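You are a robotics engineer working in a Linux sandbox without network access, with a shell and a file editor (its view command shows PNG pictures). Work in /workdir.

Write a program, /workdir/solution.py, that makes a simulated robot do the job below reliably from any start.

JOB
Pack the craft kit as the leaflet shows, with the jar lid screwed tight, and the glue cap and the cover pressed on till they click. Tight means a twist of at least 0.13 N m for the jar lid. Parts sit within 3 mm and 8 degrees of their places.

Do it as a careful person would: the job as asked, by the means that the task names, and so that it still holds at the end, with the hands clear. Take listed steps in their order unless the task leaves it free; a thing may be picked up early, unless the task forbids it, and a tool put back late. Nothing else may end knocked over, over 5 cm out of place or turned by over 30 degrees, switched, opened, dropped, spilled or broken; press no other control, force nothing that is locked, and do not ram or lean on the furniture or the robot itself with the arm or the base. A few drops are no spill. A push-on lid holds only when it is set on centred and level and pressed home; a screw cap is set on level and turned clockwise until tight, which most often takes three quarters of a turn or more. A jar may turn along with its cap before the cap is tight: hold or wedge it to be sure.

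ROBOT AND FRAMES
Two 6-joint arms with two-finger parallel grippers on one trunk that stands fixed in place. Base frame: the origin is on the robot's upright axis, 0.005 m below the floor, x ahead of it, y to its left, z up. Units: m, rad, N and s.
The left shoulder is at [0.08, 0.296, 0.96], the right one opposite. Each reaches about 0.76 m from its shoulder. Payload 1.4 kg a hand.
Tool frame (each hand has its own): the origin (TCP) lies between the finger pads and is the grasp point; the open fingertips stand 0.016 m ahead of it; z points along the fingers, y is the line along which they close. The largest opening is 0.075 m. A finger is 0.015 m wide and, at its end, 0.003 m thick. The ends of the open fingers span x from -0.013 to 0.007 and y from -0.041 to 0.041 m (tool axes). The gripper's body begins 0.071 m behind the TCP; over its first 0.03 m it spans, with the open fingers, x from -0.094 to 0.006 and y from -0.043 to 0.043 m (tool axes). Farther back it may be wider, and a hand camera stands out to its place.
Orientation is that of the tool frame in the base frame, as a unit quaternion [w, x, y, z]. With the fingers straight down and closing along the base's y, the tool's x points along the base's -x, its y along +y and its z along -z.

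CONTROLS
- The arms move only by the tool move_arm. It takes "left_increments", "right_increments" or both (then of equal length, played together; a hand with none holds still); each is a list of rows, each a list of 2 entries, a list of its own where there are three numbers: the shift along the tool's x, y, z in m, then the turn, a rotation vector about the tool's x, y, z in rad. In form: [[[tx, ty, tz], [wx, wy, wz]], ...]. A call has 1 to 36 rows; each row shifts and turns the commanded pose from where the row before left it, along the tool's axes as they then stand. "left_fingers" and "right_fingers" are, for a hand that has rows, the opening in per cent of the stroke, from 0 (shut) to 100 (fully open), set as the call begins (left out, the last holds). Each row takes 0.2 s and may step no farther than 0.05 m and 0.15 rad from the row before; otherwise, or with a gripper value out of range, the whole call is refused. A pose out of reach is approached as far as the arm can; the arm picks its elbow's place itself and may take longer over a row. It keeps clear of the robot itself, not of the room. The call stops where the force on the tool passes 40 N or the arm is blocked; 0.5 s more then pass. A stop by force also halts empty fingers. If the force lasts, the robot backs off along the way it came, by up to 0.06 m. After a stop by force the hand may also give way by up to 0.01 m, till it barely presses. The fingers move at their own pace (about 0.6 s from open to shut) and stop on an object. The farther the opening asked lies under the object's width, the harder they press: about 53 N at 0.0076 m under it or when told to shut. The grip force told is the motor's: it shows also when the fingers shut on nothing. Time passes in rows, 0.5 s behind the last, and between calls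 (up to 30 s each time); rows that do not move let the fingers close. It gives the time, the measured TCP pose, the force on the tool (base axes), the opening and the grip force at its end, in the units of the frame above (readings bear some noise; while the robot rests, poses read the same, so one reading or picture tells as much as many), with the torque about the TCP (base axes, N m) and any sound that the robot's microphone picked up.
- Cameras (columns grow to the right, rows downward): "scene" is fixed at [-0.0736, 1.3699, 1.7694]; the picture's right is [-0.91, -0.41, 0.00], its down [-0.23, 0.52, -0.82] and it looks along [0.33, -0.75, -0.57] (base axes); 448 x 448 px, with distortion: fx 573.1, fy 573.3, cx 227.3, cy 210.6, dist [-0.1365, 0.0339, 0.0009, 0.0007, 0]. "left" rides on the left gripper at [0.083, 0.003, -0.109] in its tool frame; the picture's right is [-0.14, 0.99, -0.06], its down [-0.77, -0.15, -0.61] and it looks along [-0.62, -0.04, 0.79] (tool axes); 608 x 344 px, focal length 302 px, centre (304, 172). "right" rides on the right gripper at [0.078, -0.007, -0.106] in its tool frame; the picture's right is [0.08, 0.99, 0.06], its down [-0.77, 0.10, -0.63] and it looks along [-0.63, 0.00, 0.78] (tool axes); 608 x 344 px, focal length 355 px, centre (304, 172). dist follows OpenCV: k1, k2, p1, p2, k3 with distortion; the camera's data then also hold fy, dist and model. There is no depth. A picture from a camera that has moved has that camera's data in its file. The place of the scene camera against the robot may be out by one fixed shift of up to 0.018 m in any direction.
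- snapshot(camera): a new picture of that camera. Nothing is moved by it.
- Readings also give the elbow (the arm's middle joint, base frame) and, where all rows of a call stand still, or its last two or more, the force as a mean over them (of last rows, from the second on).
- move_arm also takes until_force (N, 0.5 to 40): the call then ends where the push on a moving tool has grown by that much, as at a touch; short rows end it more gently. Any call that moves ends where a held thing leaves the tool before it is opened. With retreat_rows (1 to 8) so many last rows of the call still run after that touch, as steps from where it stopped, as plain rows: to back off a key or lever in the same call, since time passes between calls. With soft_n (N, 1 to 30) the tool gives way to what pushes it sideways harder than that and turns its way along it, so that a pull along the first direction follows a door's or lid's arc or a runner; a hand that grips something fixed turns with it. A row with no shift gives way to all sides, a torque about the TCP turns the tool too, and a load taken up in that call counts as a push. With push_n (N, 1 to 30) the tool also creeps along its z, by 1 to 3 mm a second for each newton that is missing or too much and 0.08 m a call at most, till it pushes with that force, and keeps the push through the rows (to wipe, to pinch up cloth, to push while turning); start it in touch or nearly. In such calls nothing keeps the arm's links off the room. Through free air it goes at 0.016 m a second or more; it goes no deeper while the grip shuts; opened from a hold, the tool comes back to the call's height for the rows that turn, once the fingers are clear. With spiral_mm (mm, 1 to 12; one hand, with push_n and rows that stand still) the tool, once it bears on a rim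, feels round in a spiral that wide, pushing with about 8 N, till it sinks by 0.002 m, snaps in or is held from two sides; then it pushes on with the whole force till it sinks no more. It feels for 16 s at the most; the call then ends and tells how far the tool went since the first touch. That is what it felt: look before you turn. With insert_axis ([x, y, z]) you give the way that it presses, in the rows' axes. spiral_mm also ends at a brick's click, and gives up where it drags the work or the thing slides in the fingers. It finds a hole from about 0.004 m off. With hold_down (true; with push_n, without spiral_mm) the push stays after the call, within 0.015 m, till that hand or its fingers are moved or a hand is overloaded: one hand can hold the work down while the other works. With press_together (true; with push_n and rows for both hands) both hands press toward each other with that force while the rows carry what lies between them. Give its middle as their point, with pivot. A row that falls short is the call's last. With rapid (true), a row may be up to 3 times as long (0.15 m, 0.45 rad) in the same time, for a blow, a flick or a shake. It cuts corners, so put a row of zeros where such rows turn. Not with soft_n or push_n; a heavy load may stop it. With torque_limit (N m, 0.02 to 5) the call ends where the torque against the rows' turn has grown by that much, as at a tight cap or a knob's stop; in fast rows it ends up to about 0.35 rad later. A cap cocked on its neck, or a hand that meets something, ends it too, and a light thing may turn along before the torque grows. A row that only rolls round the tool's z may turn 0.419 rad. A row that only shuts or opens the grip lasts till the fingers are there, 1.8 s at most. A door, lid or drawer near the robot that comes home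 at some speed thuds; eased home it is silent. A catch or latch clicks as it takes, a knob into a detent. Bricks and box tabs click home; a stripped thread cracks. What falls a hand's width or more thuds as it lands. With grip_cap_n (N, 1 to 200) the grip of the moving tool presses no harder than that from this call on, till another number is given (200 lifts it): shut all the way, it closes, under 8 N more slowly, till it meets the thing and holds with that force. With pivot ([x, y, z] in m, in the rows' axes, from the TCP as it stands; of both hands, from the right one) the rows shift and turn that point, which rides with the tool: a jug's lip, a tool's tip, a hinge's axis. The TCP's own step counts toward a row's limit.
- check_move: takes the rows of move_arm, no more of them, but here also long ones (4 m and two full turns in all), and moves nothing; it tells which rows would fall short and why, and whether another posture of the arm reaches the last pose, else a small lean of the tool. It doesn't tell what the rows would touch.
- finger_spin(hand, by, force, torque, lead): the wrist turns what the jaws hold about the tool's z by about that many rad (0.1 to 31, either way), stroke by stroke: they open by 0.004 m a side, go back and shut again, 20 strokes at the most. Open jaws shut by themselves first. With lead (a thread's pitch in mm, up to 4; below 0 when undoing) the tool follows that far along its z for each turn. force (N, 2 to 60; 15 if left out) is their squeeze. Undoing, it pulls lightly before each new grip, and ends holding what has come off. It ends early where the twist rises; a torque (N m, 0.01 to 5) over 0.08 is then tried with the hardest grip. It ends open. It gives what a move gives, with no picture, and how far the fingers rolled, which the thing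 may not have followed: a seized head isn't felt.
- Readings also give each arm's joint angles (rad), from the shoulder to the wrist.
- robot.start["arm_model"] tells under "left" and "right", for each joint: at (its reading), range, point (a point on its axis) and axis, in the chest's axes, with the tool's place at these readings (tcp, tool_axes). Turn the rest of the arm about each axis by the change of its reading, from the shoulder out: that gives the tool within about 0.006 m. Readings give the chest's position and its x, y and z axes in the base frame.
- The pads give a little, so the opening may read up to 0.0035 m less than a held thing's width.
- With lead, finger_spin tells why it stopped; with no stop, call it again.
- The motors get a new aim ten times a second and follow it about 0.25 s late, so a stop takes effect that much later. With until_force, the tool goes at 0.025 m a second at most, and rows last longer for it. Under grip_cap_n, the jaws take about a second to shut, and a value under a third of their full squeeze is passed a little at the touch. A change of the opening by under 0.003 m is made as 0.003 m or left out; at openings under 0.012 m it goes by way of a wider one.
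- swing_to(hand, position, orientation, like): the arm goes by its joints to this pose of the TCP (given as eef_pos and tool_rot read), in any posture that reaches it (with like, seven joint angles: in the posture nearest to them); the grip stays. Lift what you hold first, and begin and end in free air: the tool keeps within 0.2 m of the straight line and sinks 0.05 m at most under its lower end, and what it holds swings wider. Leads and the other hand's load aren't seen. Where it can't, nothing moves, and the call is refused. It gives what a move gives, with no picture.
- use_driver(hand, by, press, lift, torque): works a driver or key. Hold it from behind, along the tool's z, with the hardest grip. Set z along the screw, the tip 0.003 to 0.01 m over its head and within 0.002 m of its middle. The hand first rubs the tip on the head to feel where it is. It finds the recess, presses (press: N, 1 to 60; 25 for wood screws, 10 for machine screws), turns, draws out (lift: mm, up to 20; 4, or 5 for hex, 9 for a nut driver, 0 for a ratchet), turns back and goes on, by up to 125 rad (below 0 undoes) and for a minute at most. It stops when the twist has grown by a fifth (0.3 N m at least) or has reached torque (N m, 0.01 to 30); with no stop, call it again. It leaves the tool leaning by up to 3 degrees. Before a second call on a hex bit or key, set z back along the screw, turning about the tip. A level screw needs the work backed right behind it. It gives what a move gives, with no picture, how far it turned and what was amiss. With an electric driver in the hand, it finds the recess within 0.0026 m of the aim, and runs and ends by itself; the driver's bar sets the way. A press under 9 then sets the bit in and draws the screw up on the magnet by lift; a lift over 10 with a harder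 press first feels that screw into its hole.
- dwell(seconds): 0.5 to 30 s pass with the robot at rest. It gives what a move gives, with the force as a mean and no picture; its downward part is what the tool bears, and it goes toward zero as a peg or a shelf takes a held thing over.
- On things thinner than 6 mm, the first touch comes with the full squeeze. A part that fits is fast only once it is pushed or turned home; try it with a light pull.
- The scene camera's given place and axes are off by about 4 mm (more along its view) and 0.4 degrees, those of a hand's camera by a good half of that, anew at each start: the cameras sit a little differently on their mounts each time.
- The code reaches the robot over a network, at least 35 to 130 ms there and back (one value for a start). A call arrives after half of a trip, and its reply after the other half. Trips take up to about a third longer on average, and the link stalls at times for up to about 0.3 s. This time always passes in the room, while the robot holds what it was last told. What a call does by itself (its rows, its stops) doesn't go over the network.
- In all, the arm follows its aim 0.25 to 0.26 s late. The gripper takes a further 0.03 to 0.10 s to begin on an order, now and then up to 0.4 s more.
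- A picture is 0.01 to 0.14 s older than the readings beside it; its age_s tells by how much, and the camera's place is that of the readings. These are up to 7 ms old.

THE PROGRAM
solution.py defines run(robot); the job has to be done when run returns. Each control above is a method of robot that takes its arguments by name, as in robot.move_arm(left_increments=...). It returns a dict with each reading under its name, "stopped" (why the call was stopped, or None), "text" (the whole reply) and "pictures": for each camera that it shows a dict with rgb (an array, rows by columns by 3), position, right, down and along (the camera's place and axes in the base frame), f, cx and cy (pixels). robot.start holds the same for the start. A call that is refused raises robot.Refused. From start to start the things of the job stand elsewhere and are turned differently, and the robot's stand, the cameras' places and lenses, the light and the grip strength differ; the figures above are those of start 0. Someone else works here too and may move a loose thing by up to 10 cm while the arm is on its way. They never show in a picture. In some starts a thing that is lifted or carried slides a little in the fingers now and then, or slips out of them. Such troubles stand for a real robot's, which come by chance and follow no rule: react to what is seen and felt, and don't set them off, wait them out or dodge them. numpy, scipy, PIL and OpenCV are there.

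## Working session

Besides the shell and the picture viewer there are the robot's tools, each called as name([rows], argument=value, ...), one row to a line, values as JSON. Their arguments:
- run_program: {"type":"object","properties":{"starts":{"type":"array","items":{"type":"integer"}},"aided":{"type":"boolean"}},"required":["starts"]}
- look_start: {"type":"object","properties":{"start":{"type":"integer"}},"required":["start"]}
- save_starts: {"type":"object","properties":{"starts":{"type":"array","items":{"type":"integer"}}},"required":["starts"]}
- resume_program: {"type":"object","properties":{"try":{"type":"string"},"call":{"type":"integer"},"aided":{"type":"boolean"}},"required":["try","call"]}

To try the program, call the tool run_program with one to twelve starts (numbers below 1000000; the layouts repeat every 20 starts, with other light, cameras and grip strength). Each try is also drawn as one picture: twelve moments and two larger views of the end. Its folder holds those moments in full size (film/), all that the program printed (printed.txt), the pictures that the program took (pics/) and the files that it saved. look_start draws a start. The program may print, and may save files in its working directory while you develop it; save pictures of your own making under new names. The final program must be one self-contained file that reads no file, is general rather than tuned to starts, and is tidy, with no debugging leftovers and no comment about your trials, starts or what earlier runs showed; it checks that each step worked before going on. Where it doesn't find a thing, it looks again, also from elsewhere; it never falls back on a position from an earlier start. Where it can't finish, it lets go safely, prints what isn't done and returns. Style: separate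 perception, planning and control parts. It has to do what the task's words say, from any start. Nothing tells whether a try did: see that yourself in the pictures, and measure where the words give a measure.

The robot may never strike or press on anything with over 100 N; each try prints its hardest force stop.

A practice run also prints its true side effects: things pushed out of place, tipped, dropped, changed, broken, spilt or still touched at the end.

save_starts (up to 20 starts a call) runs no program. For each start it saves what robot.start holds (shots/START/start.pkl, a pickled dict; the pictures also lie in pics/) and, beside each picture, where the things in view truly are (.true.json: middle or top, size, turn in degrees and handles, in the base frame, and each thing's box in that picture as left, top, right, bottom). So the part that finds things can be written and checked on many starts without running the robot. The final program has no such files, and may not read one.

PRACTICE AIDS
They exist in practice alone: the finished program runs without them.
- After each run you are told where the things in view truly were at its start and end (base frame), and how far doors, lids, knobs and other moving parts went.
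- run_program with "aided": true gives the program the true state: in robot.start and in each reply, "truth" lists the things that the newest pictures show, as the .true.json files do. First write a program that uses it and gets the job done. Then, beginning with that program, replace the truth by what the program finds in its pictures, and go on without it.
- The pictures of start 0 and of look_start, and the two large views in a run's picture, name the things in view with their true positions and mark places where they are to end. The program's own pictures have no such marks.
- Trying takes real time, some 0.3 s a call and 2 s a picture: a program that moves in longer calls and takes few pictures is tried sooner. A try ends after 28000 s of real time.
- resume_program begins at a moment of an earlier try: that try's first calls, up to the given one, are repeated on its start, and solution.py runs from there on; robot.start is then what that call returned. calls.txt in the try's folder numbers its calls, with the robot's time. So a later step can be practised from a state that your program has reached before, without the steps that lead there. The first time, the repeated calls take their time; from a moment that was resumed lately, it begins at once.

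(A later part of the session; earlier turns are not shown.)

```bash
cd /workdir && cat src/s5_plan.py
```

```text
# ======================================================================================
# Planning
# ======================================================================================

DOWN = np.diag([-1.0, 1.0, -1.0])
PAD = np.array([-0.003, 0, 0.009])
TIP_CORNERS = np.array([[0.0053, 0, TIP], [-0.0066, 0, TIP]])
LEANS = np.array([-0.6, -0.45, -0.3, -0.15, 0, 0.12, 0.24, 0.36, 0.48, 0.6, 0.7, 0.78, 0.86, 1])
SURVEY = np.array([(0, 0.2, 0.99, 0.3, 0), (0.3, 0.2, 0.99, 0, 0), (0.15, 0.27, 0.99, 0, 0.8), (0, 0.27, 0.99, 0.15, 1.2),
                   (0.15, 0.34, 0.99, 0.15, 1.95), (0.6, 0.42, 0.99, 0, 1.95), (0.15, 0.34, 0.99, 0.3, 0.8),
                   (0.6, 0.42, 0.96, 0.1, 0.3)])
SHELF = (upright(0.05, 0, 0.805), (0.255, 0.86, 0), 0.064)

# Balls (x, y, z, radius; mm, tool frame) that enclose a finger, measured from its pad, and the rest of the hand.
FINGER_BALLS = np.array([(2, 1, 13, 3), (-4, 1, 13, 3), (1, 2, 3, 5), (-12, 2, 3, 5), (0, 4, -10, 6), (-22, 4, -10, 6),
                         (-2, 7, -25, 9), (-17, 7, -25, 9), (-32, 7, -25, 9), (-5, 11, -45, 14), (-26, 11, -45, 14),
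                         (-48, 11, -45, 14)]) * MM
HAND_BALLS = np.array([(x, y, -74, 17) for x in (-6, -32, -58, -82) for y in (-44, -15, 15, 44)] +
                      [(-44, 0, -110, 42), (-44, 0, -166, 45), (15, 0, -112, 14), (45, 0, -110, 14)]) * MM
CAMERA_RADIUS = 0.021


def tool_axes(heading, lean=0.0, roll=0.0):
    """Fingers down, the camera behind them as seen along the heading, the fingertips leant forward."""
    return turns(2, heading) @ turns(1, -lean) @ DOWN @ turns(2, roll)


def posture(hand, inward, reach, height, lean, roll):
    """Joints from the arm's turn toward the middle, the wrist's reach and the tool's height, lean and roll."""
    axes = tool_axes(inward * INWARD[hand], lean, roll * INWARD[hand])
    place = ROOT[hand] + turns(2, inward * INWARD[hand]) @ [reach, 0, 0] + axes @ [TCP_OFFSET, 0, HAND + WRIST]
    return np.clip(backward(hand, frame((*place[:2], height), axes)), *JOINT_LIMITS)


def parked(hand):
    return posture(hand, 0.15, 0.17, 1.04, 0.25, 0)


def hull_planes(points):
    """Rows (nx, ny, d) such that the largest n.p + d is about the distance outside the points' convex hull."""
    return ConvexHull(np.asarray(points)[:, :2]).equations


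def beyond(planes, points):
    return (points[..., :2] @ planes[:, :2].T + planes[:, 2]).max(-1)


def carried(poses, points):
    """The points in each of an array of poses."""
    return points @ np.swapaxes(poses[..., :3, :3], -1, -2) + poses[..., None, :3, 3]


def moved(poses, shifts):
    return frames(poses[..., :3, 3] + shifts, poses[..., :3, :3])


class Move(NamedTuple):
    """Takes a part from start to goal. grasp is the tool's pose in the part.

    Kinds: seat, relay (to a resting place), slide (the base), drag (with the fingertips on top), screw.
    """

    cost: float
    part: Part
    hand: str
    hold: Hold | None
    grasp: np.ndarray
    start: np.ndarray
    goal: np.ndarray
    kind: str


class Space:
    """Tells how much room an arm has, and finds ways through it."""

    def __init__(self, scene):
        self.scene = scene
        self.footprints = np.zeros((0, 3))
        self.table_planes = self.open_planes = None

    def learn(self):
        """The table surely reaches as far as things have been seen on it, and no wall stands between them."""
        rims = [apply(pose, part.shape.rim * self.scene.size) for part, pose in self.scene.poses().items()]
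        self.footprints = np.vstack([self.footprints, *rims])
        self.table_planes = hull_planes(self.footprints)
        self.open_planes = hull_planes(np.vstack([self.footprints, spots((-0.2, 0.17), (-0.42, 0.42), 0)]))

    def obstacles(self, poses):
        """Upright prisms (pose, outline, height) for the things at these poses."""
        size, prisms = self.scene.size, [SHELF]
        for part, pose in poses.items():
            pieces = [((0, 0), part.shape.outline, {BASE: 17, COVER: 81}.get(part, part.shape.height))]
            if part is BASE:
                pieces += [(SPOOL.seat[:2], disc(4), 41), (ROLL.seat[:2], disc(11.3), 29)]
            if part is COVER:
                pieces += [((0, 0), (70, 16, 0), 101.5)]
            prisms += [(pose @ frame(np.r_[at, 0] * size), np.multiply(outline, size), height * size)
                       for at, outline, height in pieces]
        return prisms

    def balls(self, hand, joints, opening, load=np.zeros((0, 3))):
        """Centres and radii of balls round the fingers, the hand, what it holds, and the arm."""
        calibration = self.scene.calibration
        finger = FINGER_BALLS + [0, opening / 2, 0, 0]
        camera = np.r_[calibration.mounts.get(hand, frame((0.08, 0, -0.107)))[:3, 3], CAMERA_RADIUS]
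        own = np.vstack([finger, finger * [1, -1, 1, 1], HAND_BALLS, camera, np.c_[load, np.zeros(len(load))]])
        _, elbow, pitch, wrist = np.moveaxis(forward(hand, joints)[1], -2, 0)
        ahead = np.cross(unit(wrist - pitch), turns(2, joints[..., 0])[..., 1])
        arm = np.stack([wrist + 0.068 * ahead] + [pitch + t * (elbow - pitch) for t in (0, 0.25, 0.5, 0.75, 1)], -2)
        centres = np.concatenate([carried(calibration.tool_at(hand, joints), own[:, :3]), arm], -2)
        return centres, np.r_[own[:, 3], 0.04, [0.048] * 5]

    @staticmethod
    def clearance(centres, radii, prisms):
        gaps = np.full(centres.shape[:-1], 1.0)
        for pose, outline, height in prisms:
            near = centres[..., 2] - radii < pose[2, 3] + height + 0.03
            x, y, z = apply(inverse(pose), centres[near]).T
            side, top = outline_distance(x, y, *outline), np.maximum(z - height, -z)
            gaps[near] = np.minimum(gaps[near], np.where((side > 0) & (top > 0), np.hypot(side, top),
                                                         np.maximum(side, top)))
        return (gaps - radii).min(-1)

    def arm_clearance(self, hand, centres, radii):
        """Room to the other arm, which waits parked."""
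        other = HANDS[hand == "left"]
        there, sizes = self.balls(other, parked(other), 0.03)
        there, sizes, big = there[sizes > 0.02], sizes[sizes > 0.02] + 0.035, radii > 0.02
        return (norm(centres[..., big, None, :] - there) - radii[big, None] - sizes).min((-1, -2))

    def trespass(self, centres, radii):
        """A cost for reaching past the things, where a wall or the leaflet (which leans back) may stand."""
        if self.open_planes is None:
            return np.zeros(centres.shape[:-2])
        past = beyond(self.open_planes, centres) + radii - 0.015
        low = past - 0.5 * (centres[..., 2] - self.scene.calibration.table)
        return 15 * np.maximum(past.max(-1), 0) + 80 * np.maximum(low.max(-1), 0)

    def raised(self, hand, joints, height):
        tool = self.scene.calibration.tool_at(hand, joints)
        if tool[2, 3] >= height:
            return joints
        off_shelf = shifted(tool, (max(0.25 - tool[0, 3], 0), 0, height - tool[2, 3]))
        return limited(self.scene.calibration.joints_for(hand, off_shelf), min(joints[2], 0.4))

    def route(self, hand, start, end, opening, load=np.zeros((0, 3))):
        """Postures from start to end along the lowest way that keeps clear, and how short of room that is."""
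        prisms, table, ways = self.obstacles(self.scene.poses()), self.scene.calibration.table, []
        prisms += [(frame(place), disc(0.1 + part.shape.outline[0] / 2 * MM), part.shape.height * MM)
                   for part, place in self.scene.lost.items() if part in self.scene.missing() and part is not self.scene.held]
        for height, fold in itertools.product(np.arange(0.08, 0.31, 0.03), (0, 0.25, 0.5)):
            a, b = (self.raised(hand, joints, table + height) for joints in (start, end))
            middle = self.raised(hand, (a + b) / 2 + fold * np.array([0, -1, 1, 0, 0, 0]), table + height)
            path = np.vstack([np.linspace(p, q, 10) for p, q in itertools.pairwise([start, a, middle, b, end])])
            centres, radii = self.balls(hand, path, opening, load)
            room = np.min([self.clearance(centres, radii, prisms), self.arm_clearance(hand, centres, radii),
                           (centres[..., 2] - radii).min(-1) - table], 0)
            gone = np.r_[0, np.cumsum(norm(np.diff(centres[:, 0], axis=0)))]
            need = np.minimum(np.minimum(room[0] + 0.15 * gone, room[-1] + 0.15 * (gone[-1] - gone)) - 0.003, 0.025)
            short = max((need - room).max(), 0)
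            ways.append((300 * short + gone[-1] + height + self.trespass(centres, radii).max(), short, path))
        _, short, path = min(ways, key=lambda way: way[0])
        return path, short


class Planner:
    """Chooses which hand takes a part, how, and by way of which resting place."""

    def __init__(self, scene, space):
        self.scene, self.space = scene, space
        self.failures, self.rounds = [], 0

    def lookouts(self):
        """Hands and postures from which the whole table shows; each round has somewhat different ones."""
        shift = np.array([0.08, 0.025, -0.015, 0, 0.4]) * np.sin(2.1 * self.rounds)
        self.rounds += 1
        return [(hand, posture(hand, *(station + np.r_[abs(shift[0]), shift[1:]]))) for hand in HANDS for station in SURVEY]

    def lookouts_on(self, place, count=3):
        """Hands and postures from which this place shows well, each from another side."""
        calibration, ranked, chosen = self.scene.calibration, [], []
        for hand in HANDS:
            joints = np.array([posture(hand, inward, reach, calibration.table + 0.19, lean, roll) for inward, reach, lean, roll
                               in itertools.product(np.arange(-0.2, 0.9, 0.2), (0.24, 0.32, 0.4, 0.45), (0, 0.15),
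                                                    np.arange(-1.8, 1.9, 0.45))])
            cameras = calibration.tool_at(hand, joints) @ calibration.mounts[hand]
            x, y, z = np.einsum("ni,nij->jn", place - cameras[:, :3, 3], cameras[:, :3, :3])
            centres, radii = self.space.balls(hand, joints, 0)
            cost = np.hypot(np.arctan2(x, z) / 2, np.arctan2(y, z) + 0.2) + 2 * np.abs(z - 0.3)
            cost += self.space.trespass(centres, radii) + 9 * (self.space.arm_clearance(hand, centres, radii) < 0.02)
            ranked += zip(cost, [hand] * len(cost), joints, cameras[:, :3, 3])
        for _, hand, joints, eye in sorted(ranked, key=lambda entry: entry[0]):
            if len(chosen) < count and all(norm(eye - other) > 0.08 for *_, other in chosen):
                chosen.append((hand, joints, eye))
        return [(hand, joints) for hand, joints, _ in chosen]

    def opening(self, hold):
        return min((hold.width + hold.room) * self.scene.size, FULL_OPENING)

    def standoff(self, part, hold, tools):
        """The shift from a grasp to where the fingers are over the part and the camera sees it."""
        way = unit(0.4 * UP - tools[..., :3, 2])
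        top = 30 if part is BASE else part.shape.height
        return way / way[..., 2:] * ((top - hold.height) * self.scene.size + 0.015)

    def grasps(self, part, hold):
        headings = np.arange(0, 2 * np.pi, np.pi / 8) if hold.across is None else [hold.across - np.pi / 2]
        headings, leans = (a.ravel() for a in np.meshgrid(headings, LEANS))
        axes = tool_axes(headings, leans)
        places = np.r_[hold.at, 0] * self.scene.size - axes @ PAD
        places[:, 2] = hold.height * self.scene.size - (axes[:, 2] @ TIP_CORNERS.T).min(1)
        return frames(places, axes), leans

    def effort(self, hand, tools, shifts, opening, part, pose, others):
        """What it costs to stand at each tool pose on the part, and at its shifts; infinite where that can't be."""
        space = self.space
        joints = self.scene.calibration.joints_for(hand, np.stack([tools] + [moved(tools, s) for s in shifts], -3))
        slack = np.minimum(joints - JOINT_LIMITS[0] - [0, 0, 0.15, 0, 0, 0], JOINT_LIMITS[1] - joints).min(-2)
        able, cost = (slack > 0.03).all(-1), np.full(tools.shape[:-2], np.inf)
        if able.any():
            joints, slack = joints[able], slack[able]
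            centres, radii = space.balls(hand, joints, opening)
            body, sizes = centres[..., 2 * len(FINGER_BALLS):, :], radii[2 * len(FINGER_BALLS):]
            room = np.min([space.clearance(centres, radii, space.obstacles(others)),
                           space.clearance(body, sizes, space.obstacles({part: pose})),
                           space.arm_clearance(hand, centres, radii),
                           (body[..., 2] - sizes).min(-1) - self.scene.calibration.table], (0, 2))
            strain = np.maximum(0.2 - slack, 0).sum(1) + np.square(joints[:, 0, 4:]) @ [0.8, 0.05]
            tight = np.where(room > 0, 60 * np.maximum(0.008 - room, 0), np.inf)
            cost[able] = strain + tight + space.trespass(centres, radii).max(1)
        for failed_hand, tool in self.failures:
            alike = (norm((tools - tool)[..., :3, 3]) < 0.03) & (norm((tools - tool)[..., :3, 0]) < 0.45)
            cost += 0.6 * alike * (failed_hand == hand)
        return cost

    def options(self, hand, part, hold, pose, others, final=False):
        """For each grasp: its least cost over the part's like-looking turns, and the pose so turned."""
        grasps, leans = self.grasps(part, hold)
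        variants = pose @ frames(0, turns(2, np.arange(0, 6.28, part.period or np.pi / 12)))
        tools = variants[None] @ grasps[:, None]
        shifts = [self.standoff(part, hold, tools), UP * (0.075 if part is COVER and final else 0.028)]
        cost = self.effort(hand, tools, shifts, self.opening(hold) - 0.008 * final, part, pose, others)
        most = {LID: 0, CAP: 0.25, COVER: 0.7}.get(part, 0.5) if final else np.inf
        lean_cost = np.where(np.abs(leans) > most, np.inf, (1.5 if final else 0.3) * leans**2 - np.minimum(leans, 0))
        lean_cost += 5 * np.maximum(leans - (0.5 if final else 0.86), 0)
        return cost.min(1) + lean_cost + hold.handicap * (1 if final else 0.25), variants[cost.argmin(1)]

    def _others(self, part, on_base=False):
        under = (BASE, CARRIER.get(part)) if on_base else ()
        return {other: pose for other, pose in self.scene.poses().items() if other is not part and other not in under}

    def table_of(self, part, pose, final=False, others=None):
        others = self._others(part, self.scene.on_base(pose)) if others is None else others
        holds = [BY_THE_ROLL] if part is BASE and ROLL in self.scene.seated else part.holds
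        return {(hand, hold): self.options(hand, part, hold, pose, others, final)
                for hand in HANDS for hold in holds if norm((pose[:3, 3] - ROOT[hand])[:2]) < 0.8}

    def link(self, part, picks, puts, final=False):
        """The cheapest move that two tables of options have in common, if any."""
        best = None
        for hand, hold in (key for key in picks if key in puts):
            cost = picks[hand, hold][0] + puts[hand, hold][0]
            k = cost.argmin()
            if cost[k] < (best.cost if best else np.inf):
                best = Move(cost[k], part, hand, hold, self.grasps(part, hold)[0][k], picks[hand, hold][1][k],
                            puts[hand, hold][1][k], "seat" if final else "slide" if part is BASE else "relay")
        return best

    def resting_places(self, part, base, keep_clear):
        """Free poses on the table, the handiest first, each with a cost."""
        scene, start = self.scene, self.scene.loose[part]
        places = table_grid(WORK_AREA, 0.025, scene.calibration.table).reshape(-1, 3)
        places = places[(beyond(self.space.table_planes, places) < 0) & (places[:, 0] > 0.27)]
        steps = yaw_of(start) + np.arange(0, part.period - 0.01 if part.period else 0.1, np.pi / 6)
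        places, yaws = np.repeat(places, len(steps), 0), np.tile(steps, len(places))
        rims = posed(np.vstack([part.shape.rim, part.shape.rim / 2]) * scene.size, places, yaws)
        room = self.space.clearance(rims, 0.0, self.space.obstacles(self._others(part)))
        if keep_clear is not None:
            room = np.minimum(room, beyond(keep_clear, rims).min(1) - 0.005)
        reach = {hand: norm((places - ROOT[hand])[:, :2]) for hand in HANDS}
        cost = 1.2 * norm(places - start[:3, 3]) + 12 * np.maximum(0.045 - room, 0)
        cost += 0.1 * np.abs(wrap(yaws - yaw_of(start), part.period or 1))
        for end, weight in ((start, 1.5), (scene.seat(part, base), 5)):
            cost += weight * np.min([np.maximum(np.maximum(reach[hand], norm((end[:3, 3] - ROOT[hand])[:2])), 0.43) +
                                     np.maximum(0.3 - reach[hand], 0) + 0.3 * np.maximum(reach[hand] - 0.43, 0) - 0.43
                                     for hand in HANDS], 0)
        cost[(room < 0.018) | (beyond(self.space.table_planes, rims).max(1) > 0.005)] = np.inf
        while cost.min(initial=np.inf) < np.inf:
            k = cost.argmin()
            yield cost[k], upright(*places[k], yaws[k])
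            cost[(norm(places - places[k]) < 0.04) & (yaws == yaws[k])] = np.inf

    def relay(self, part, picks, puts, base=None, keep_clear=None):
        """The first move of the cheapest way to the seat that leads over one resting place or several."""
        places, rests, best = self.resting_places(part, base, keep_clear), [], None
        for count, good_enough in ((12, 2.5), (24, 3.5), (90, 0)):
            rests += [(0.8 + 0.5 * cost, self.table_of(part, pose)) for cost, pose in itertools.islice(places, count)]
            to_go = collections.defaultdict(lambda: np.inf, {key: cost for key, (cost, _) in puts.items()})
            for _ in range(3):
                tolls = [toll + min([(cost + to_go[key]).min() for key, (cost, _) in rest.items()] +
                                    [np.inf if keep_clear is None else 5]) for toll, rest in rests]
                for toll, (_, rest) in zip(tolls, rests):
                    to_go.update({key: np.minimum(to_go[key], cost + toll) for key, (cost, _) in rest.items()})
            for toll, (_, rest) in zip(tolls, rests):
                move = self.link(part, picks, rest)
                if move and move.cost + toll < (best.cost if best else np.inf):
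                    best = move._replace(cost=move.cost + toll)
            if best and best.cost < good_enough:
                break
        return best

    def touches(self, part, start, ahead):
        """Where the fingertips may bear on a part to draw it ahead, each with a cost.

        They catch best just past an edge. On the flat top they slip, and near its front they would tip the part.
        """
        size, height, places = self.scene.size, part.shape.height, []
        if part is BASE:
            return [(apply(start, np.r_[other.seat[:2], 16] * size), 0) for other in (STAMP, BOTTLE, JAR)]
        backs = -np.sign(ahead @ start[:3, :2]) * start[:3, :2] if part.period else -ahead[:, None]
        for back, width in zip(backs.T, (HANDLE if part is COVER else part.shape).outline):
            places += [(start[:3, 3] + (UP * height + (width / 2 + past) * back) * size, cost)
                       for past, cost in ((7, 0), (4, 0.5), (-2, 1.4), (-10, 1.5), (-18, 1.7), (-24, 2.2))
                       if back @ ahead < -0.5 and (past > 0 or width + past > 0.85 * height)]
        return places

    def drag(self, part, others=None):
        """The cheapest way to draw a part into easier reach with the closed fingertips on top of it."""
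        scene, moves = self.scene, []
        start, others = scene.poses()[part], self._others(part) if others is None else others
        swing, lean, roll = (a.ravel() for a in np.meshgrid([-0.3, -0.15, 0, 0.15, 0.3], np.arange(-0.8, 1.15, 0.08),
                                                            [-1.9, -1.5, -0.8, 0, 0.8, 1.5, 1.9]))
        for hand in HANDS:
            away = (start[:3, 3] - ROOT[hand]) * [1, 1, 0]
            ahead = unit(away) * np.sign(0.3 - norm(away))
            axes = tool_axes(np.arctan2(away[1], away[0]) + swing, lean, roll)
            corners = np.einsum("nij,nj->ni", axes, TIP_CORNERS[(axes[:, 2] @ TIP_CORNERS.T).argmin(1)])
            for (touch, risk), angle, length in itertools.product(self.touches(part, start, ahead),
                                                                  (0, -0.4, 0.4, -0.8, 0.8), (0.08, 0.05, 0.03)):
                pull, tools = length * rot(UP * angle) @ ahead, frames(touch - corners, axes)
                rims = apply(start, part.shape.rim * scene.size) + np.linspace(0.3, 1, 5)[:, None, None] * pull
                if (self.space.clearance(rims, 0.0, self.space.obstacles(others)).min() < 0.012 or
                        beyond(self.space.table_planes, rims).max() > 0.02):
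                    continue
                cost = self.effort(hand, tools, [UP * 0.025, pull], 0, part, start, others)
                cost += risk * (0.6 + 10 * length) + np.abs(lean) + 0.1 * np.abs(roll) + abs(angle) - 10 * length
                if cost.min() < np.inf:
                    moves.append(Move(5 + cost.min(), part, hand, None, inverse(start) @ tools[cost.argmin()], start,
                                      shifted(start, pull), "drag"))
        return min(moves, key=lambda move: move.cost, default=None)

    def toward_seat(self, part):
        """The next move that gets the part to its seat, or nearer to that."""
        picks = self.table_of(part, self.scene.loose[part])
        puts = self.table_of(part, self.scene.seat(part), True)
        hides_the_kit = part is COVER and not self.scene.flat(self.scene.loose[part])
        moves = [None if hides_the_kit else self.link(part, picks, puts, True)]
        if not moves[0] or moves[0].cost > 1.2:
            moves.append(self.link(part, picks, picks) and self.relay(part, picks, puts))
        distance = min(norm((self.scene.loose[part][:3, 3] - ROOT[hand])[:2]) for hand in HANDS)
        if all(not move or move.cost > 6 for move in moves) and not 0.22 < distance < 0.5 and part not in (BOTTLE, JAR):
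            moves.append(self.drag(part))
        return min(filter(None, moves), key=lambda move: move.cost, default=None) or self.make_room(part)

    def out_of_the_way(self, part, keep_clear, base=None):
        puts = self.table_of(part, self.scene.seat(part, base), True, {})
        return self.relay(part, self.table_of(part, self.scene.loose[part]), puts, base, keep_clear)

    def make_room(self, part):
        """Moves a neighbour away that keeps the hands from the part."""
        pose = self.scene.poses()[part]
        for other in sorted(self.scene.loose, key=lambda other: norm((self.scene.loose[other] - pose)[:3, 3])):
            rest = {p: at for p, at in self._others(part).items() if p is not other}
            picks = self.table_of(part, pose, others=rest)
            wish = other is not part and (self.link(part, picks, picks) or self.drag(part, rest))
            if wish:
                palm = apply(wish.start @ wish.grasp, np.vstack([HAND_BALLS[:, :3], (0.08, 0, -0.107)]))
                move = self.out_of_the_way(other, hull_planes(np.vstack([palm, pose[:3, 3] + ring(0.04, 0)])))
                if move:
                    return move
        return None

    def workable(self, base):
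        """Whether a hand could seat every part that is still to go in, with the base at this pose."""
        return all(any(np.isfinite(cost).any() for cost, _ in
                       self.table_of(part, self.scene.seat(part, base), True, {}).values())
                   for part in PARTS[::-1] if part not in self.scene.seated)

    def swept(self, goal):
        return hull_planes(np.vstack([self.scene.hull(BASE, pose) for pose in (self.scene.calibration.base, goal)]))

    def in_the_way(self, planes):
        return [part for part, pose in self.scene.loose.items()
                if beyond(planes, self.scene.hull(part, pose)).min() < 0.011]

    def base_goal(self):
        """The pose for the base that brings its seats within easy reach for the least shifting of things."""
        scene, start, ranked = self.scene, self.scene.calibration.base, []
        parts = [part for part in PARTS if part not in scene.seated]
        roots = np.array([ROOT[hand][:2] for hand in HANDS])[:, None]
        fetch = norm(np.array([scene.loose.get(part, start)[:2, 3] for part in parts]) - roots)
        for dx, dy, turn in itertools.product(np.arange(-0.3, 0.05, 0.02), np.arange(-0.24, 0.25, 0.02),
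                                              (0, -0.22, 0.22, -0.45, 0.45)):
            goal = nudged(start, np.r_[dx, dy, 0, UP * turn])
            rim = apply(goal, BASE.shape.rim * scene.size)
            reach = norm(apply(goal, np.array([part.seat for part in parts]) * scene.size)[:, :2] - roots)
            if rim[:, 0].min() < 0.25 or (LID in parts and reach[:, parts.index(LID)].min() > 0.44):
                continue
            leans = np.maximum(np.stack([np.maximum(reach, fetch), reach]) - 0.45, 0).min(1) / 0.22
            cost = np.minimum(np.where(leans[0] < 0.48, 2 * leans[0]**2, 9), 1 + 2 * leans[1]**2).sum()
            cost += 40 * max(reach[fetch[:, -1].argmin(), -1] - 0.47, 0)  # the cover is too big to hand over
            cost += 100 * max(beyond(self.space.table_planes, rim).max() - 0.015, 0)
            cost += sum(3 if part is COVER else 1 for part in self.in_the_way(self.swept(goal)))
            ranked.append((cost + 4 * np.hypot(dx, dy) + abs(turn) + 0.6 * (norm([dx, dy, turn]) > 0.01), goal))
        ranked.sort(key=lambda entry: entry[0])
        return next((goal for _, goal in ranked[:80] if self.workable(shifted(goal, (0.01, 0, 0)))), None)

    def toward_base_goal(self, goal):
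        """The next move that gets the base to its goal: things in its way go first."""
        planes, start = self.swept(goal), self.scene.calibration.base
        blockers = self.in_the_way(planes)
        for part in sorted(blockers, key=lambda part: -part.shape.outline[1]):
            move = self.out_of_the_way(part, planes, goal)
            if move:
                return move
        if blockers:
            return None
        picks = self.table_of(BASE, start, others={p: at for p, at in self._others(BASE).items()
                                                   if p is not ROLL or p in self.scene.loose})
        for share in (1, 0.5):
            puts = self.table_of(BASE, nudged(start, share * twist_between(start, goal)), others=self.scene.loose)
            move = self.link(BASE, picks, puts)
            if move:
                return move
        return self.drag(BASE) or self.make_room(BASE)

    def stroke(self):
        """The longest and easiest clockwise stroke on the jar's lid."""
        seat, hold, step, moves = self.scene.seat(LID), LID.holds[0]._replace(height=4), np.pi / 12, []
        grasp = self.grasps(LID, hold)[0][LEANS == 0][0]
        poses = seat @ frames(0, turns(2, -step * np.arange(33)))
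        for hand in HANDS:
            cost = self.effort(hand, poses @ grasp, [UP * 0.03], self.opening(hold), LID, seat, self._others(LID, True))
            moves += [Move(cost[k:k + n + 1].max() - n * step, LID, hand, hold, grasp, poses[k], poses[k + n], "screw")
                      for k in range(24) for n in range(2, 9)]
        return min((move for move in moves if move.cost < np.inf), key=lambda move: move.cost, default=None)

    def next_move(self, part):
        """What to do next for this part. The base is brought within easy reach first."""
        scene, base = self.scene, self.scene.calibration.base
        if part is LID and part in scene.seated:
            return self.stroke() or self.drag(BASE)
        if not scene.seated or not self.workable(base):
            goal = self.base_goal()
            move = goal is not None and not np.allclose(goal, base) and self.toward_base_goal(goal)
            if move:
                return move
        return self.toward_seat(part)
```

```bash
cd /workdir && cat src/s6_control.py
```

```text
# ======================================================================================
# Control
# ======================================================================================

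STILL = [[0, 0, 0], [0, 0, 0]]
DEAD_BAND = np.array([0.0004, 0.002, 0.0013, 0.0035, 0.0045, 0.0038])  # how far each joint trails its aim
GUARD_FORCE = 22
TIGHTENING = [(34, 0.175), (35, 0.165), (36, 0.15), (36, 0.135)]  # push (N) and twist (N m) of each attempt
SCREWING = (2.5, 22)  # rad; a lid that binds sooner, or still doesn't after that, hasn't caught the thread
MOST_STEPS = 30


class Setback(Exception):
    """A step didn't work out. weight is how many further steps that uses up."""

    def __init__(self, reason, weight=2):
        super().__init__(reason)
        self.weight = weight


class Arms:
    """Motions of the two arms, in calibrated poses."""

    def __init__(self, robot, calibration):
        self.robot, self.calibration, self.readings = robot, calibration, robot.start
        self.slack = {hand: np.zeros(6) for hand in HANDS}
        self.push, self.heard = 0.0, ""

    def joints(self, hand):
        return backward(hand, tool_reading(self.readings, hand))

    def tool(self, hand):
        return self.calibration.tool_at(hand, self.joints(hand))

    def opening(self, hand):
        return self.readings[hand + "_opening"]

    def load(self, hand):
        return self.readings[hand + "_wrist_force"][2]

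    def look(self, hand):
        return self.calibration.place(View(self.robot.snapshot(camera=hand)["pictures"][hand], self.readings, hand))

    def play(self, hand, rows, opening=None, **options):
        if opening is not None:
            options[hand + "_fingers"] = float(np.clip(100 * opening / FULL_OPENING, 0, 100))
        for k in range(0, len(rows), 36):
            try:
                self.readings = self.robot.move_arm(**{hand + "_increments": rows[k:k + 36]}, **options)
            except self.robot.Refused as refusal:
                raise Setback(f"refused: {refusal}") from refusal
            self.heard += "".join(line for line in self.readings["text"].splitlines() if line.startswith("heard"))
            if self.readings["stopped"]:
                raise Setback(self.readings["stopped"])

    def _aim(self, hand, aims, rest, **options):
        steps = [inverse(a) @ b for a, b in itertools.pairwise(forward(hand, aims)[0])]
        self.play(hand, [[s[:3, 3].tolist(), rotvec(s).tolist()] for s in steps] + [STILL] * rest, **options)

    def follow(self, hand, path, pace=0.04, swing=0.135, rest=1, **options):
        """Runs through the postures at up to pace metres and swing radians a row, easing in and out."""
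        path = np.vstack([np.linspace(a, b, 4) for a, b in itertools.pairwise(path)])
        twists = np.array([twist_between(a, b) for a, b in itertools.pairwise(forward(hand, path)[0])])
        gone = np.r_[0, np.cumsum(np.maximum(norm(twists[:, :3]) / pace, norm(twists[:, 3:]) / swing) + 1e-9)]
        speeds = np.r_[0.3, 0.7, np.ones(int(gone[-1]) - 1), 0.7, 0.3] if gone[-1] > 1 else np.ones(1)
        stops = np.r_[0, np.cumsum(speeds)] * gone[-1] / speeds.sum()
        path = np.stack([np.interp(stops, gone, column) for column in path.T], -1)
        aims = [path[0] + self.slack[hand]]
        for before, joints in itertools.pairwise(path):
            self.slack[hand] = np.clip(self.slack[hand] + 4 * (joints - before), -DEAD_BAND, DEAD_BAND)
            aims.append(joints + self.slack[hand])
        self._aim(hand, aims + self.push * give(hand, path), rest, **options)

    def straight(self, hand, *targets, pace=0.015, **options):
        poses = [nudged(a, t * twist_between(a, b)) for a, b in itertools.pairwise([self.tool(hand), *targets])
                 for t in np.linspace(0, 1, 6)]
        path = self.calibration.joints_for(hand, np.array(poses))
        self.follow(hand, [self.joints(hand), *limited(path[1:] + self.joints(hand) - path[0])], pace, **options)

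    def lift(self, hand, height, **options):
        self.straight(hand, shifted(self.tool(hand), UP * height), **options)

    def reach(self, hand, target, tolerance, **options):
        """Goes straight to a pose in free air and makes up for what the soft joints leave."""
        for gain in (1, 0.9, 0.6, 0.6):
            self.straight(hand, nudged(self.tool(hand), gain * twist_between(self.tool(hand), target)), **options)
            miss = twist_between(self.tool(hand), target)
            if norm(miss[:3] * [1, 1, 0.6]) < tolerance and norm(miss[3:]) < 12 * tolerance:
                return
        if norm(miss[:3]) > 0.005:
            raise Setback("the hand doesn't get to its place")

    def turn(self, hand, axis, angle, **options):
        """Turns the tool about an upright axis; returns whether a torque limit ended that."""
        try:
            self.straight(hand, *(axis @ upright(0, 0, 0, share * angle) @ inverse(axis) @ self.tool(hand)
                                  for share in np.linspace(0.1, 1, 10)), swing=0.1, **options)
        except Setback as stop:
            if "torque grew" not in str(stop):
                raise
            return True
        return False

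    def bear(self, hand, force):
        """Presses straight down with this force on what the tool touches, or nearly touches."""
        for _ in range(8):
            joints, change = self.joints(hand), np.clip(force - self.load(hand), -12, 7)
            if abs(change) < 2:
                break
            self._aim(hand, joints + np.outer(self.load(hand) + np.linspace(0, change, 3), give(hand, joints)), 3)
        self.push = force

    def ease(self, hand):
        if self.load(hand) > 5:
            self.bear(hand, 2.5)
        self.push = 0.0


class Packer:
    """Carries the leaflet's steps out."""

    def __init__(self, robot):
        self.scene = Scene()
        self.calibration, self.space = self.scene.calibration, Space(self.scene)
        self.planner, self.arms = Planner(self.scene, self.space), Arms(robot, self.calibration)
        self.working, self.given_up = None, set()
        self.screwed, self.tightenings = 0.0, 0

    # ---- getting about and looking

    def travel(self, hand, joints, opening=None, pace=0.045):
        if self.working not in (None, hand):
            self.park()
        scene, self.working = self.scene, hand
        load = scene.hull(scene.held, scene.in_hand) if scene.held else np.zeros((0, 3))
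        path, short = self.space.route(hand, self.arms.joints(hand), limited(joints),
                                       self.arms.opening(hand) if opening is None else opening, load)
        if short > 0.02:
            raise Setback("no clear way")
        self.arms.follow(hand, path, pace, rest=2, opening=opening)

    def park(self):
        if self.working:
            self.travel(self.working, parked(self.working), 0.02)
        self.working = None

    def begin(self):
        for hand in HANDS:
            measured = self.calibration.see_fingers(self.arms.look(hand))
            self.arms.follow(hand, [self.arms.joints(hand), parked(hand)], rest=2)
            if not measured:
                self.calibration.see_fingers(self.arms.look(hand))

    def look_from(self, hand, joints):
        self.travel(hand, joints, 0.003)
        return self.arms.look(hand)

    def observe(self, hand):
        """Looks, and returns the poses of the base and the loose parts that show."""
        view = self.arms.look(hand)
        base = self.scene.observe_base(view)
        return {BASE: None if base is None else level(base), **self.scene.observe_loose(view)}

    def survey(self):
        """Looks all over the table for the base and the missing parts."""
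        scene = self.scene
        views = [self.look_from(hand, joints) for hand, joints in self.planner.lookouts()]
        if not scene.base_found:
            scene.find_base(views)
        if not scene.base_found:
            raise Setback("the base doesn't show", 6)
        scene.find_parts([self.calibration.place(view) for view in views], scene.missing())
        self.space.learn()

    def search(self, part):
        """Looks for a part round where it was last."""
        place, views = self.scene.lost[part], []
        for hand, joints in self.planner.lookouts_on(place):
            views.append(self.look_from(hand, joints))
            self.scene.observe_base(views[-1])
            self.scene.find_parts(views, [part], around(place))
            if part in self.scene.loose:
                return

    def inspect(self, parts):
        """Makes sure that these parts sit in their seats."""
        scene, doubts = self.scene, dict.fromkeys(parts, 0)
        for hand, joints in self.planner.lookouts_on(self.calibration.base[:3, 3]):
            view = self.look_from(hand, joints)
            base = scene.observe_base(view)
            for part in list(doubts) if base is not None else ():
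                verdict = scene.observe_seated(view, part, base)
                doubts[part] += verdict is False
                if verdict:
                    del doubts[part]
            if not doubts:
                return
        wrong = [part for part, count in doubts.items() if count > 1]
        for part in wrong:
            scene.lose(part, scene.seat(part))
        if wrong:
            raise Setback(f"the {wrong[0].name} isn't in its seat")

    # ---- taking and leaving

    def locate(self, move):
        """Looks at the part that the hand is near, and returns its pose if that is still about as planned."""
        seen = self.observe(move.hand)
        if move.part in self.scene.seated and seen[BASE] is not None:
            seen[move.part] = self.scene.seat(move.part, seen[BASE])
        if seen.get(move.part) is None:
            self.scene.lose(move.part, move.start)
            raise Setback(f"the {move.part.name} isn't where it was")
        pose = turned_like(move.part, seen[move.part], move.start)
        change = twist_between(move.start, pose)
        if norm(change[:3]) > 0.012 or norm(change[3:]) > 0.15:
            raise Setback(f"the {move.part.name} has moved")
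        return pose

    def holds(self, move):
        return abs(self.arms.opening(move.hand) + 0.001 - move.hold.width * self.scene.size) < 0.0045

    def grip(self, move):
        """Shuts the fingers on the part and returns its pose."""
        hand, arms = move.hand, self.arms
        standoff = self.planner.standoff(move.part, move.hold, move.start @ move.grasp)
        self.travel(hand, self.calibration.joints_for(hand, shifted(move.start @ move.grasp, standoff)),
                    self.planner.opening(move.hold))
        arms.reach(hand, shifted(self.locate(move) @ move.grasp, standoff - 0.008 * unit(standoff)), 0.0015)
        pose = self.locate(move)
        self.shut_on(move, pose)
        return pose

    def shut_on(self, move, pose):
        self.arms.reach(move.hand, pose @ move.grasp, 0.0012, pace=0.005, rest=2, until_force=GUARD_FORCE)
        self.arms.play(move.hand, [STILL] * 3, 0, grip_cap_n=move.part.squeeze)
        if not self.holds(move):
            raise Setback(f"the fingers missed the {move.part.name}")

    def take(self, move):
        """Grips the part, once more if the first grip is seen to be off, and lifts it."""
        scene, arms, hand = self.scene, self.arms, move.hand
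        pose = self.grip(move)
        scene.observe_grip(arms.look(hand), move.part, pose, move.grasp)
        if norm((inverse(scene.in_hand) - move.grasp)[:3, 3] * [0.5, 0.5, 1]) > 0.0018 * (1 + (move.kind == "relay")):
            pose = arms.tool(hand) @ scene.in_hand
            arms.play(hand, [STILL] * 2, self.planner.opening(move.hold))
            self.shut_on(move, pose)
            scene.observe_grip(arms.look(hand), move.part, pose, move.grasp)
        arms.lift(hand, 0.025, pace=0.008)

    def carry(self, move, height):
        """Brings the held part over its goal."""
        tool = shifted(move.goal, UP * height) @ inverse(self.scene.in_hand)
        self.travel(move.hand, self.calibration.joints_for(move.hand, tool), pace=0.03)
        if not self.holds(move):
            raise Setback(f"the {move.part.name} has slipped out")

    def let_go(self, move):
        arms, hand = self.arms, move.hand
        arms.ease(hand)
        self.scene.held = None
        arms.play(hand, [STILL] * 2, self.planner.opening(move.hold) - 0.006 * (move.kind == "seat"))
        tool = arms.tool(hand)
        arms.straight(hand, shifted(tool, self.planner.standoff(move.part, move.hold, tool)), pace=0.008, rest=2)

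    def set_down(self, move):
        arms, scene = self.arms, self.scene
        self.carry(move, 0.025)
        view = arms.look(move.hand)
        scene.observe_base(view)
        scene.observe_held(view)
        arms.reach(move.hand, shifted(move.goal, UP * 0.006) @ inverse(scene.in_hand), 0.0015, pace=0.005,
                   until_force=GUARD_FORCE)
        arms.straight(move.hand, shifted(move.goal, UP * -0.002) @ inverse(scene.in_hand), pace=0.003)
        scene.loose[move.part] = move.goal
        self.let_go(move)
        self.observe(move.hand)

    # ---- the kinds of move

    def relay(self, move):
        self.take(move)
        self.set_down(move)

    def slide(self, move):
        arms, hand, lift = self.arms, move.hand, UP * 0.002
        self.grip(move)
        try:
            arms.straight(hand, shifted(arms.tool(hand), lift), shifted(move.goal @ move.grasp, lift), pace=0.008)
        finally:
            self.calibration.loosen_base(0.01, arms.tool(hand) @ inverse(move.grasp))
        self.let_go(move)
        self.observe(hand)

    def drag(self, move):
        arms, hand = self.arms, move.hand
        self.travel(hand, self.calibration.joints_for(hand, shifted(move.start @ move.grasp, UP * 0.025)), 0.0)
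        tool, pull = self.locate(move) @ move.grasp, (move.goal - move.start)[:3, 3]
        arms.reach(hand, shifted(tool, UP * 0.003), 0.0015, pace=0.005)
        arms.bear(hand, 5)
        arms.straight(hand, shifted(arms.tool(hand), pull), pace=0.005)
        arms.ease(hand)
        arms.lift(hand, 0.04, pace=0.01, rest=2)
        self.scene.lose(move.part, move.goal)

    def seat(self, move):
        part, scene = move.part, self.scene
        self.take(move)
        self.insert(move)
        scene.seated[part] = scene.place(part)
        if part in (CAP, COVER):
            scene.fast.add(part)
        self.screwed = 0.0
        self.let_go(move)
        if part not in scene.fast:
            self.confirm(move)

    def screw(self, move):
        """One clockwise stroke on the lid. Once the thread has seated, the hand bears down to hold the jar still."""
        arms, hand = self.arms, move.hand
        axis, left = self.grip(move), -yaw_of(inverse(move.start) @ move.goal)
        for push, twist in ((14, 0.05), TIGHTENING[min(self.tightenings, len(TIGHTENING) - 1)]):
            arms.bear(hand, push)
            before = arms.tool(hand)
            stopped = arms.turn(hand, axis, -left, torque_limit=twist)
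            gone = -yaw_of(arms.tool(hand) @ inverse(before))
            left, self.screwed = left - gone, self.screwed + gone
            self.tightenings += push > 20
            if stopped and self.screwed < SCREWING[0] or self.screwed > SCREWING[1]:
                arms.ease(hand)
                arms.turn(hand, axis, gone + 0.5)
                self.scene.unseat(LID)
                self.scene.observe_grip(arms.look(hand), LID, axis, move.grasp)
                raise Setback("the lid sits cocked")
            if stopped and push > 20:
                self.scene.fast.add(LID)
            if not stopped or left < 0.6:
                break
        self.let_go(move)
        self.confirm(move)

    # ---- putting a part into its seat

    def gauge(self, move, sunk=False):
        """Looks at the held part and its seat; returns the tool, the part and the seat as they appear."""
        scene, view = self.scene, self.arms.look(move.hand)
        base = scene.observe_base(view)
        rim_merges = move.part is COVER and (view.tool @ scene.in_hand)[2, 3] < self.calibration.table + 0.04
        if base is None or not (rim_merges or scene.observe_held(view, sunk) or sunk):
            raise Setback(f"lost sight of the {move.part.name} or its seat")
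        pose = view.tool @ scene.in_hand
        seat = turned_like(move.part, scene.seat(move.part, base), pose)
        if norm((seat - move.goal)[:3, 3]) > 0.02:
            raise Setback("the base has moved")
        return view.tool, pose, seat

    def line_up(self, move, offset, tolerance):
        """Corrects by sight till the part hangs level at this offset from its seat; returns its height over it."""
        for attempt in range(7):
            tool, pose, seat = self.gauge(move)
            target, rim = shifted(seat, offset), move.part.shape.rim * self.scene.size
            misses = apply(target, rim) - apply(pose, rim)
            if norm(misses * [1, 1, 0.45]).max() < tolerance * (1 + 0.15 * attempt):
                return (pose - seat)[2, 3]
            self.arms.reach(move.hand, target @ inverse(pose) @ tool, tolerance, pace=0.005, until_force=GUARD_FORCE)
        raise Setback(f"the {move.part.name} can't be lined up")

    def insert(self, move):
        """Lowers the part into its seat. Further attempts aim off along the line of sight, the least sure direction."""
        part, hand, arms = move.part, move.hand, self.arms
        entry, rest = part.entry * self.scene.size, {LID: 0.0045, CAP: 0.0015, COVER: 0.002}.get(part, 0)
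        self.carry(move, 0.075 if part is COVER else entry + 0.02)
        for aside in (0, 0, 0.0015, -0.0015):
            if part is COVER:
                self.line_up(move, UP * 0.072, 0.003)
            ahead = unit(np.cross(arms.tool(hand)[:3, 1], UP))
            height = self.line_up(move, UP * (entry + 0.003) + aside * ahead, 0.0011 if part is COVER else 0.0008)
            arms.lift(hand, rest - height - 0.002, pace=0.003, rest=2)
            self.calibration.loosen_base(0.001)
            _, pose, seat = self.gauge(move, sunk=True)
            heights = apply(inverse(seat) @ pose, part.shape.rim * self.scene.size)[:, 2] - rest
            sunk = heights.max() < 0.66 * min(entry, 0.011) and np.ptp(heights) < 0.45 * entry
            if sunk and (part not in (CAP, COVER) or self.press_home(hand)):
                return
            arms.ease(hand)
            arms.lift(hand, entry + 0.004, pace=0.006)
        raise Setback(f"the {part.name} doesn't go in")

    def press_home(self, hand):
        """Presses harder and harder till there is a click; returns whether there was one."""
        for force in (6, 12, 18, 24, 29, 33):
            if "snap" in self.arms.heard or "click" in self.arms.heard:
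                return True
            self.arms.bear(hand, force)
        return "snap" in self.arms.heard or "click" in self.arms.heard

    def confirm(self, move):
        view = self.arms.look(move.hand)
        base = self.scene.observe_base(view)
        if base is None or not self.scene.observe_seated(view, move.part, base):
            self.inspect([move.part])

    # ---- the job

    def execute(self, move):
        self.arms.heard = ""
        try:
            getattr(self, move.kind)(move)
        except Setback:
            self.planner.failures.append((move.hand, (move.goal if self.scene.held else move.start) @ move.grasp))
            self.recover(move)
            raise

    def recover(self, move):
        """Leaves the hand empty and raised; a part that it still holds goes back to where it was taken."""
        scene, arms, hand = self.scene, self.arms, move.hand
        arms.ease(hand)
        if scene.held and self.holds(move):
            try:
                arms.lift(hand, 0.07 if move.part is COVER else 0.03, pace=0.008)
                return self.set_down(move._replace(kind="relay", goal=move.start))
            except Setback as setback:
                print(setback)
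        if scene.held:
            scene.lose(move.part, arms.tool(hand))
        if self.working == hand:
            arms.play(hand, [STILL] * 2, self.planner.opening(move.hold) if move.hold else 0)
            arms.lift(hand, 0.04, pace=0.01)

    def step(self, part):
        """Does the next thing that this part needs."""
        scene = self.scene
        if scene.base_found:
            for other in scene.missing():
                if other in scene.lost and (other is part or other not in self.given_up):
                    self.search(other)
        for _ in range(2):
            if not scene.base_found or part in scene.missing() or set(scene.missing()) - self.given_up:
                self.survey()
        self.given_up = set(scene.missing())
        if part in self.given_up:
            raise Setback(f"the {part.name} doesn't show", 12)
        move = self.planner.next_move(part)
        if not move:
            self.survey()
            raise Setback(f"no way to get at the {part.name}", 10)
        if part is COVER and move.kind == "seat":
            self.inspect([other for other in scene.seated if other not in CARRIER.values()])
        self.execute(move)

    def pack(self):
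        self.begin()
        budget = dict.fromkeys(PARTS, MOST_STEPS)
        while (undone := self.scene.undone()) and budget[undone[0]] > 0:
            try:
                budget[undone[0]] -= 1
                self.step(undone[0])
            except Setback as setback:
                budget[undone[0]] -= setback.weight
                print(setback)
        self.park()


def run(robot):
    packer = Packer(robot)
    try:
        packer.pack()
    except Setback as setback:
        print(setback)
    undone = packer.scene.undone()
    print("Not done: " + ", ".join(part.name for part in undone) if undone else "The kit is packed.")
```

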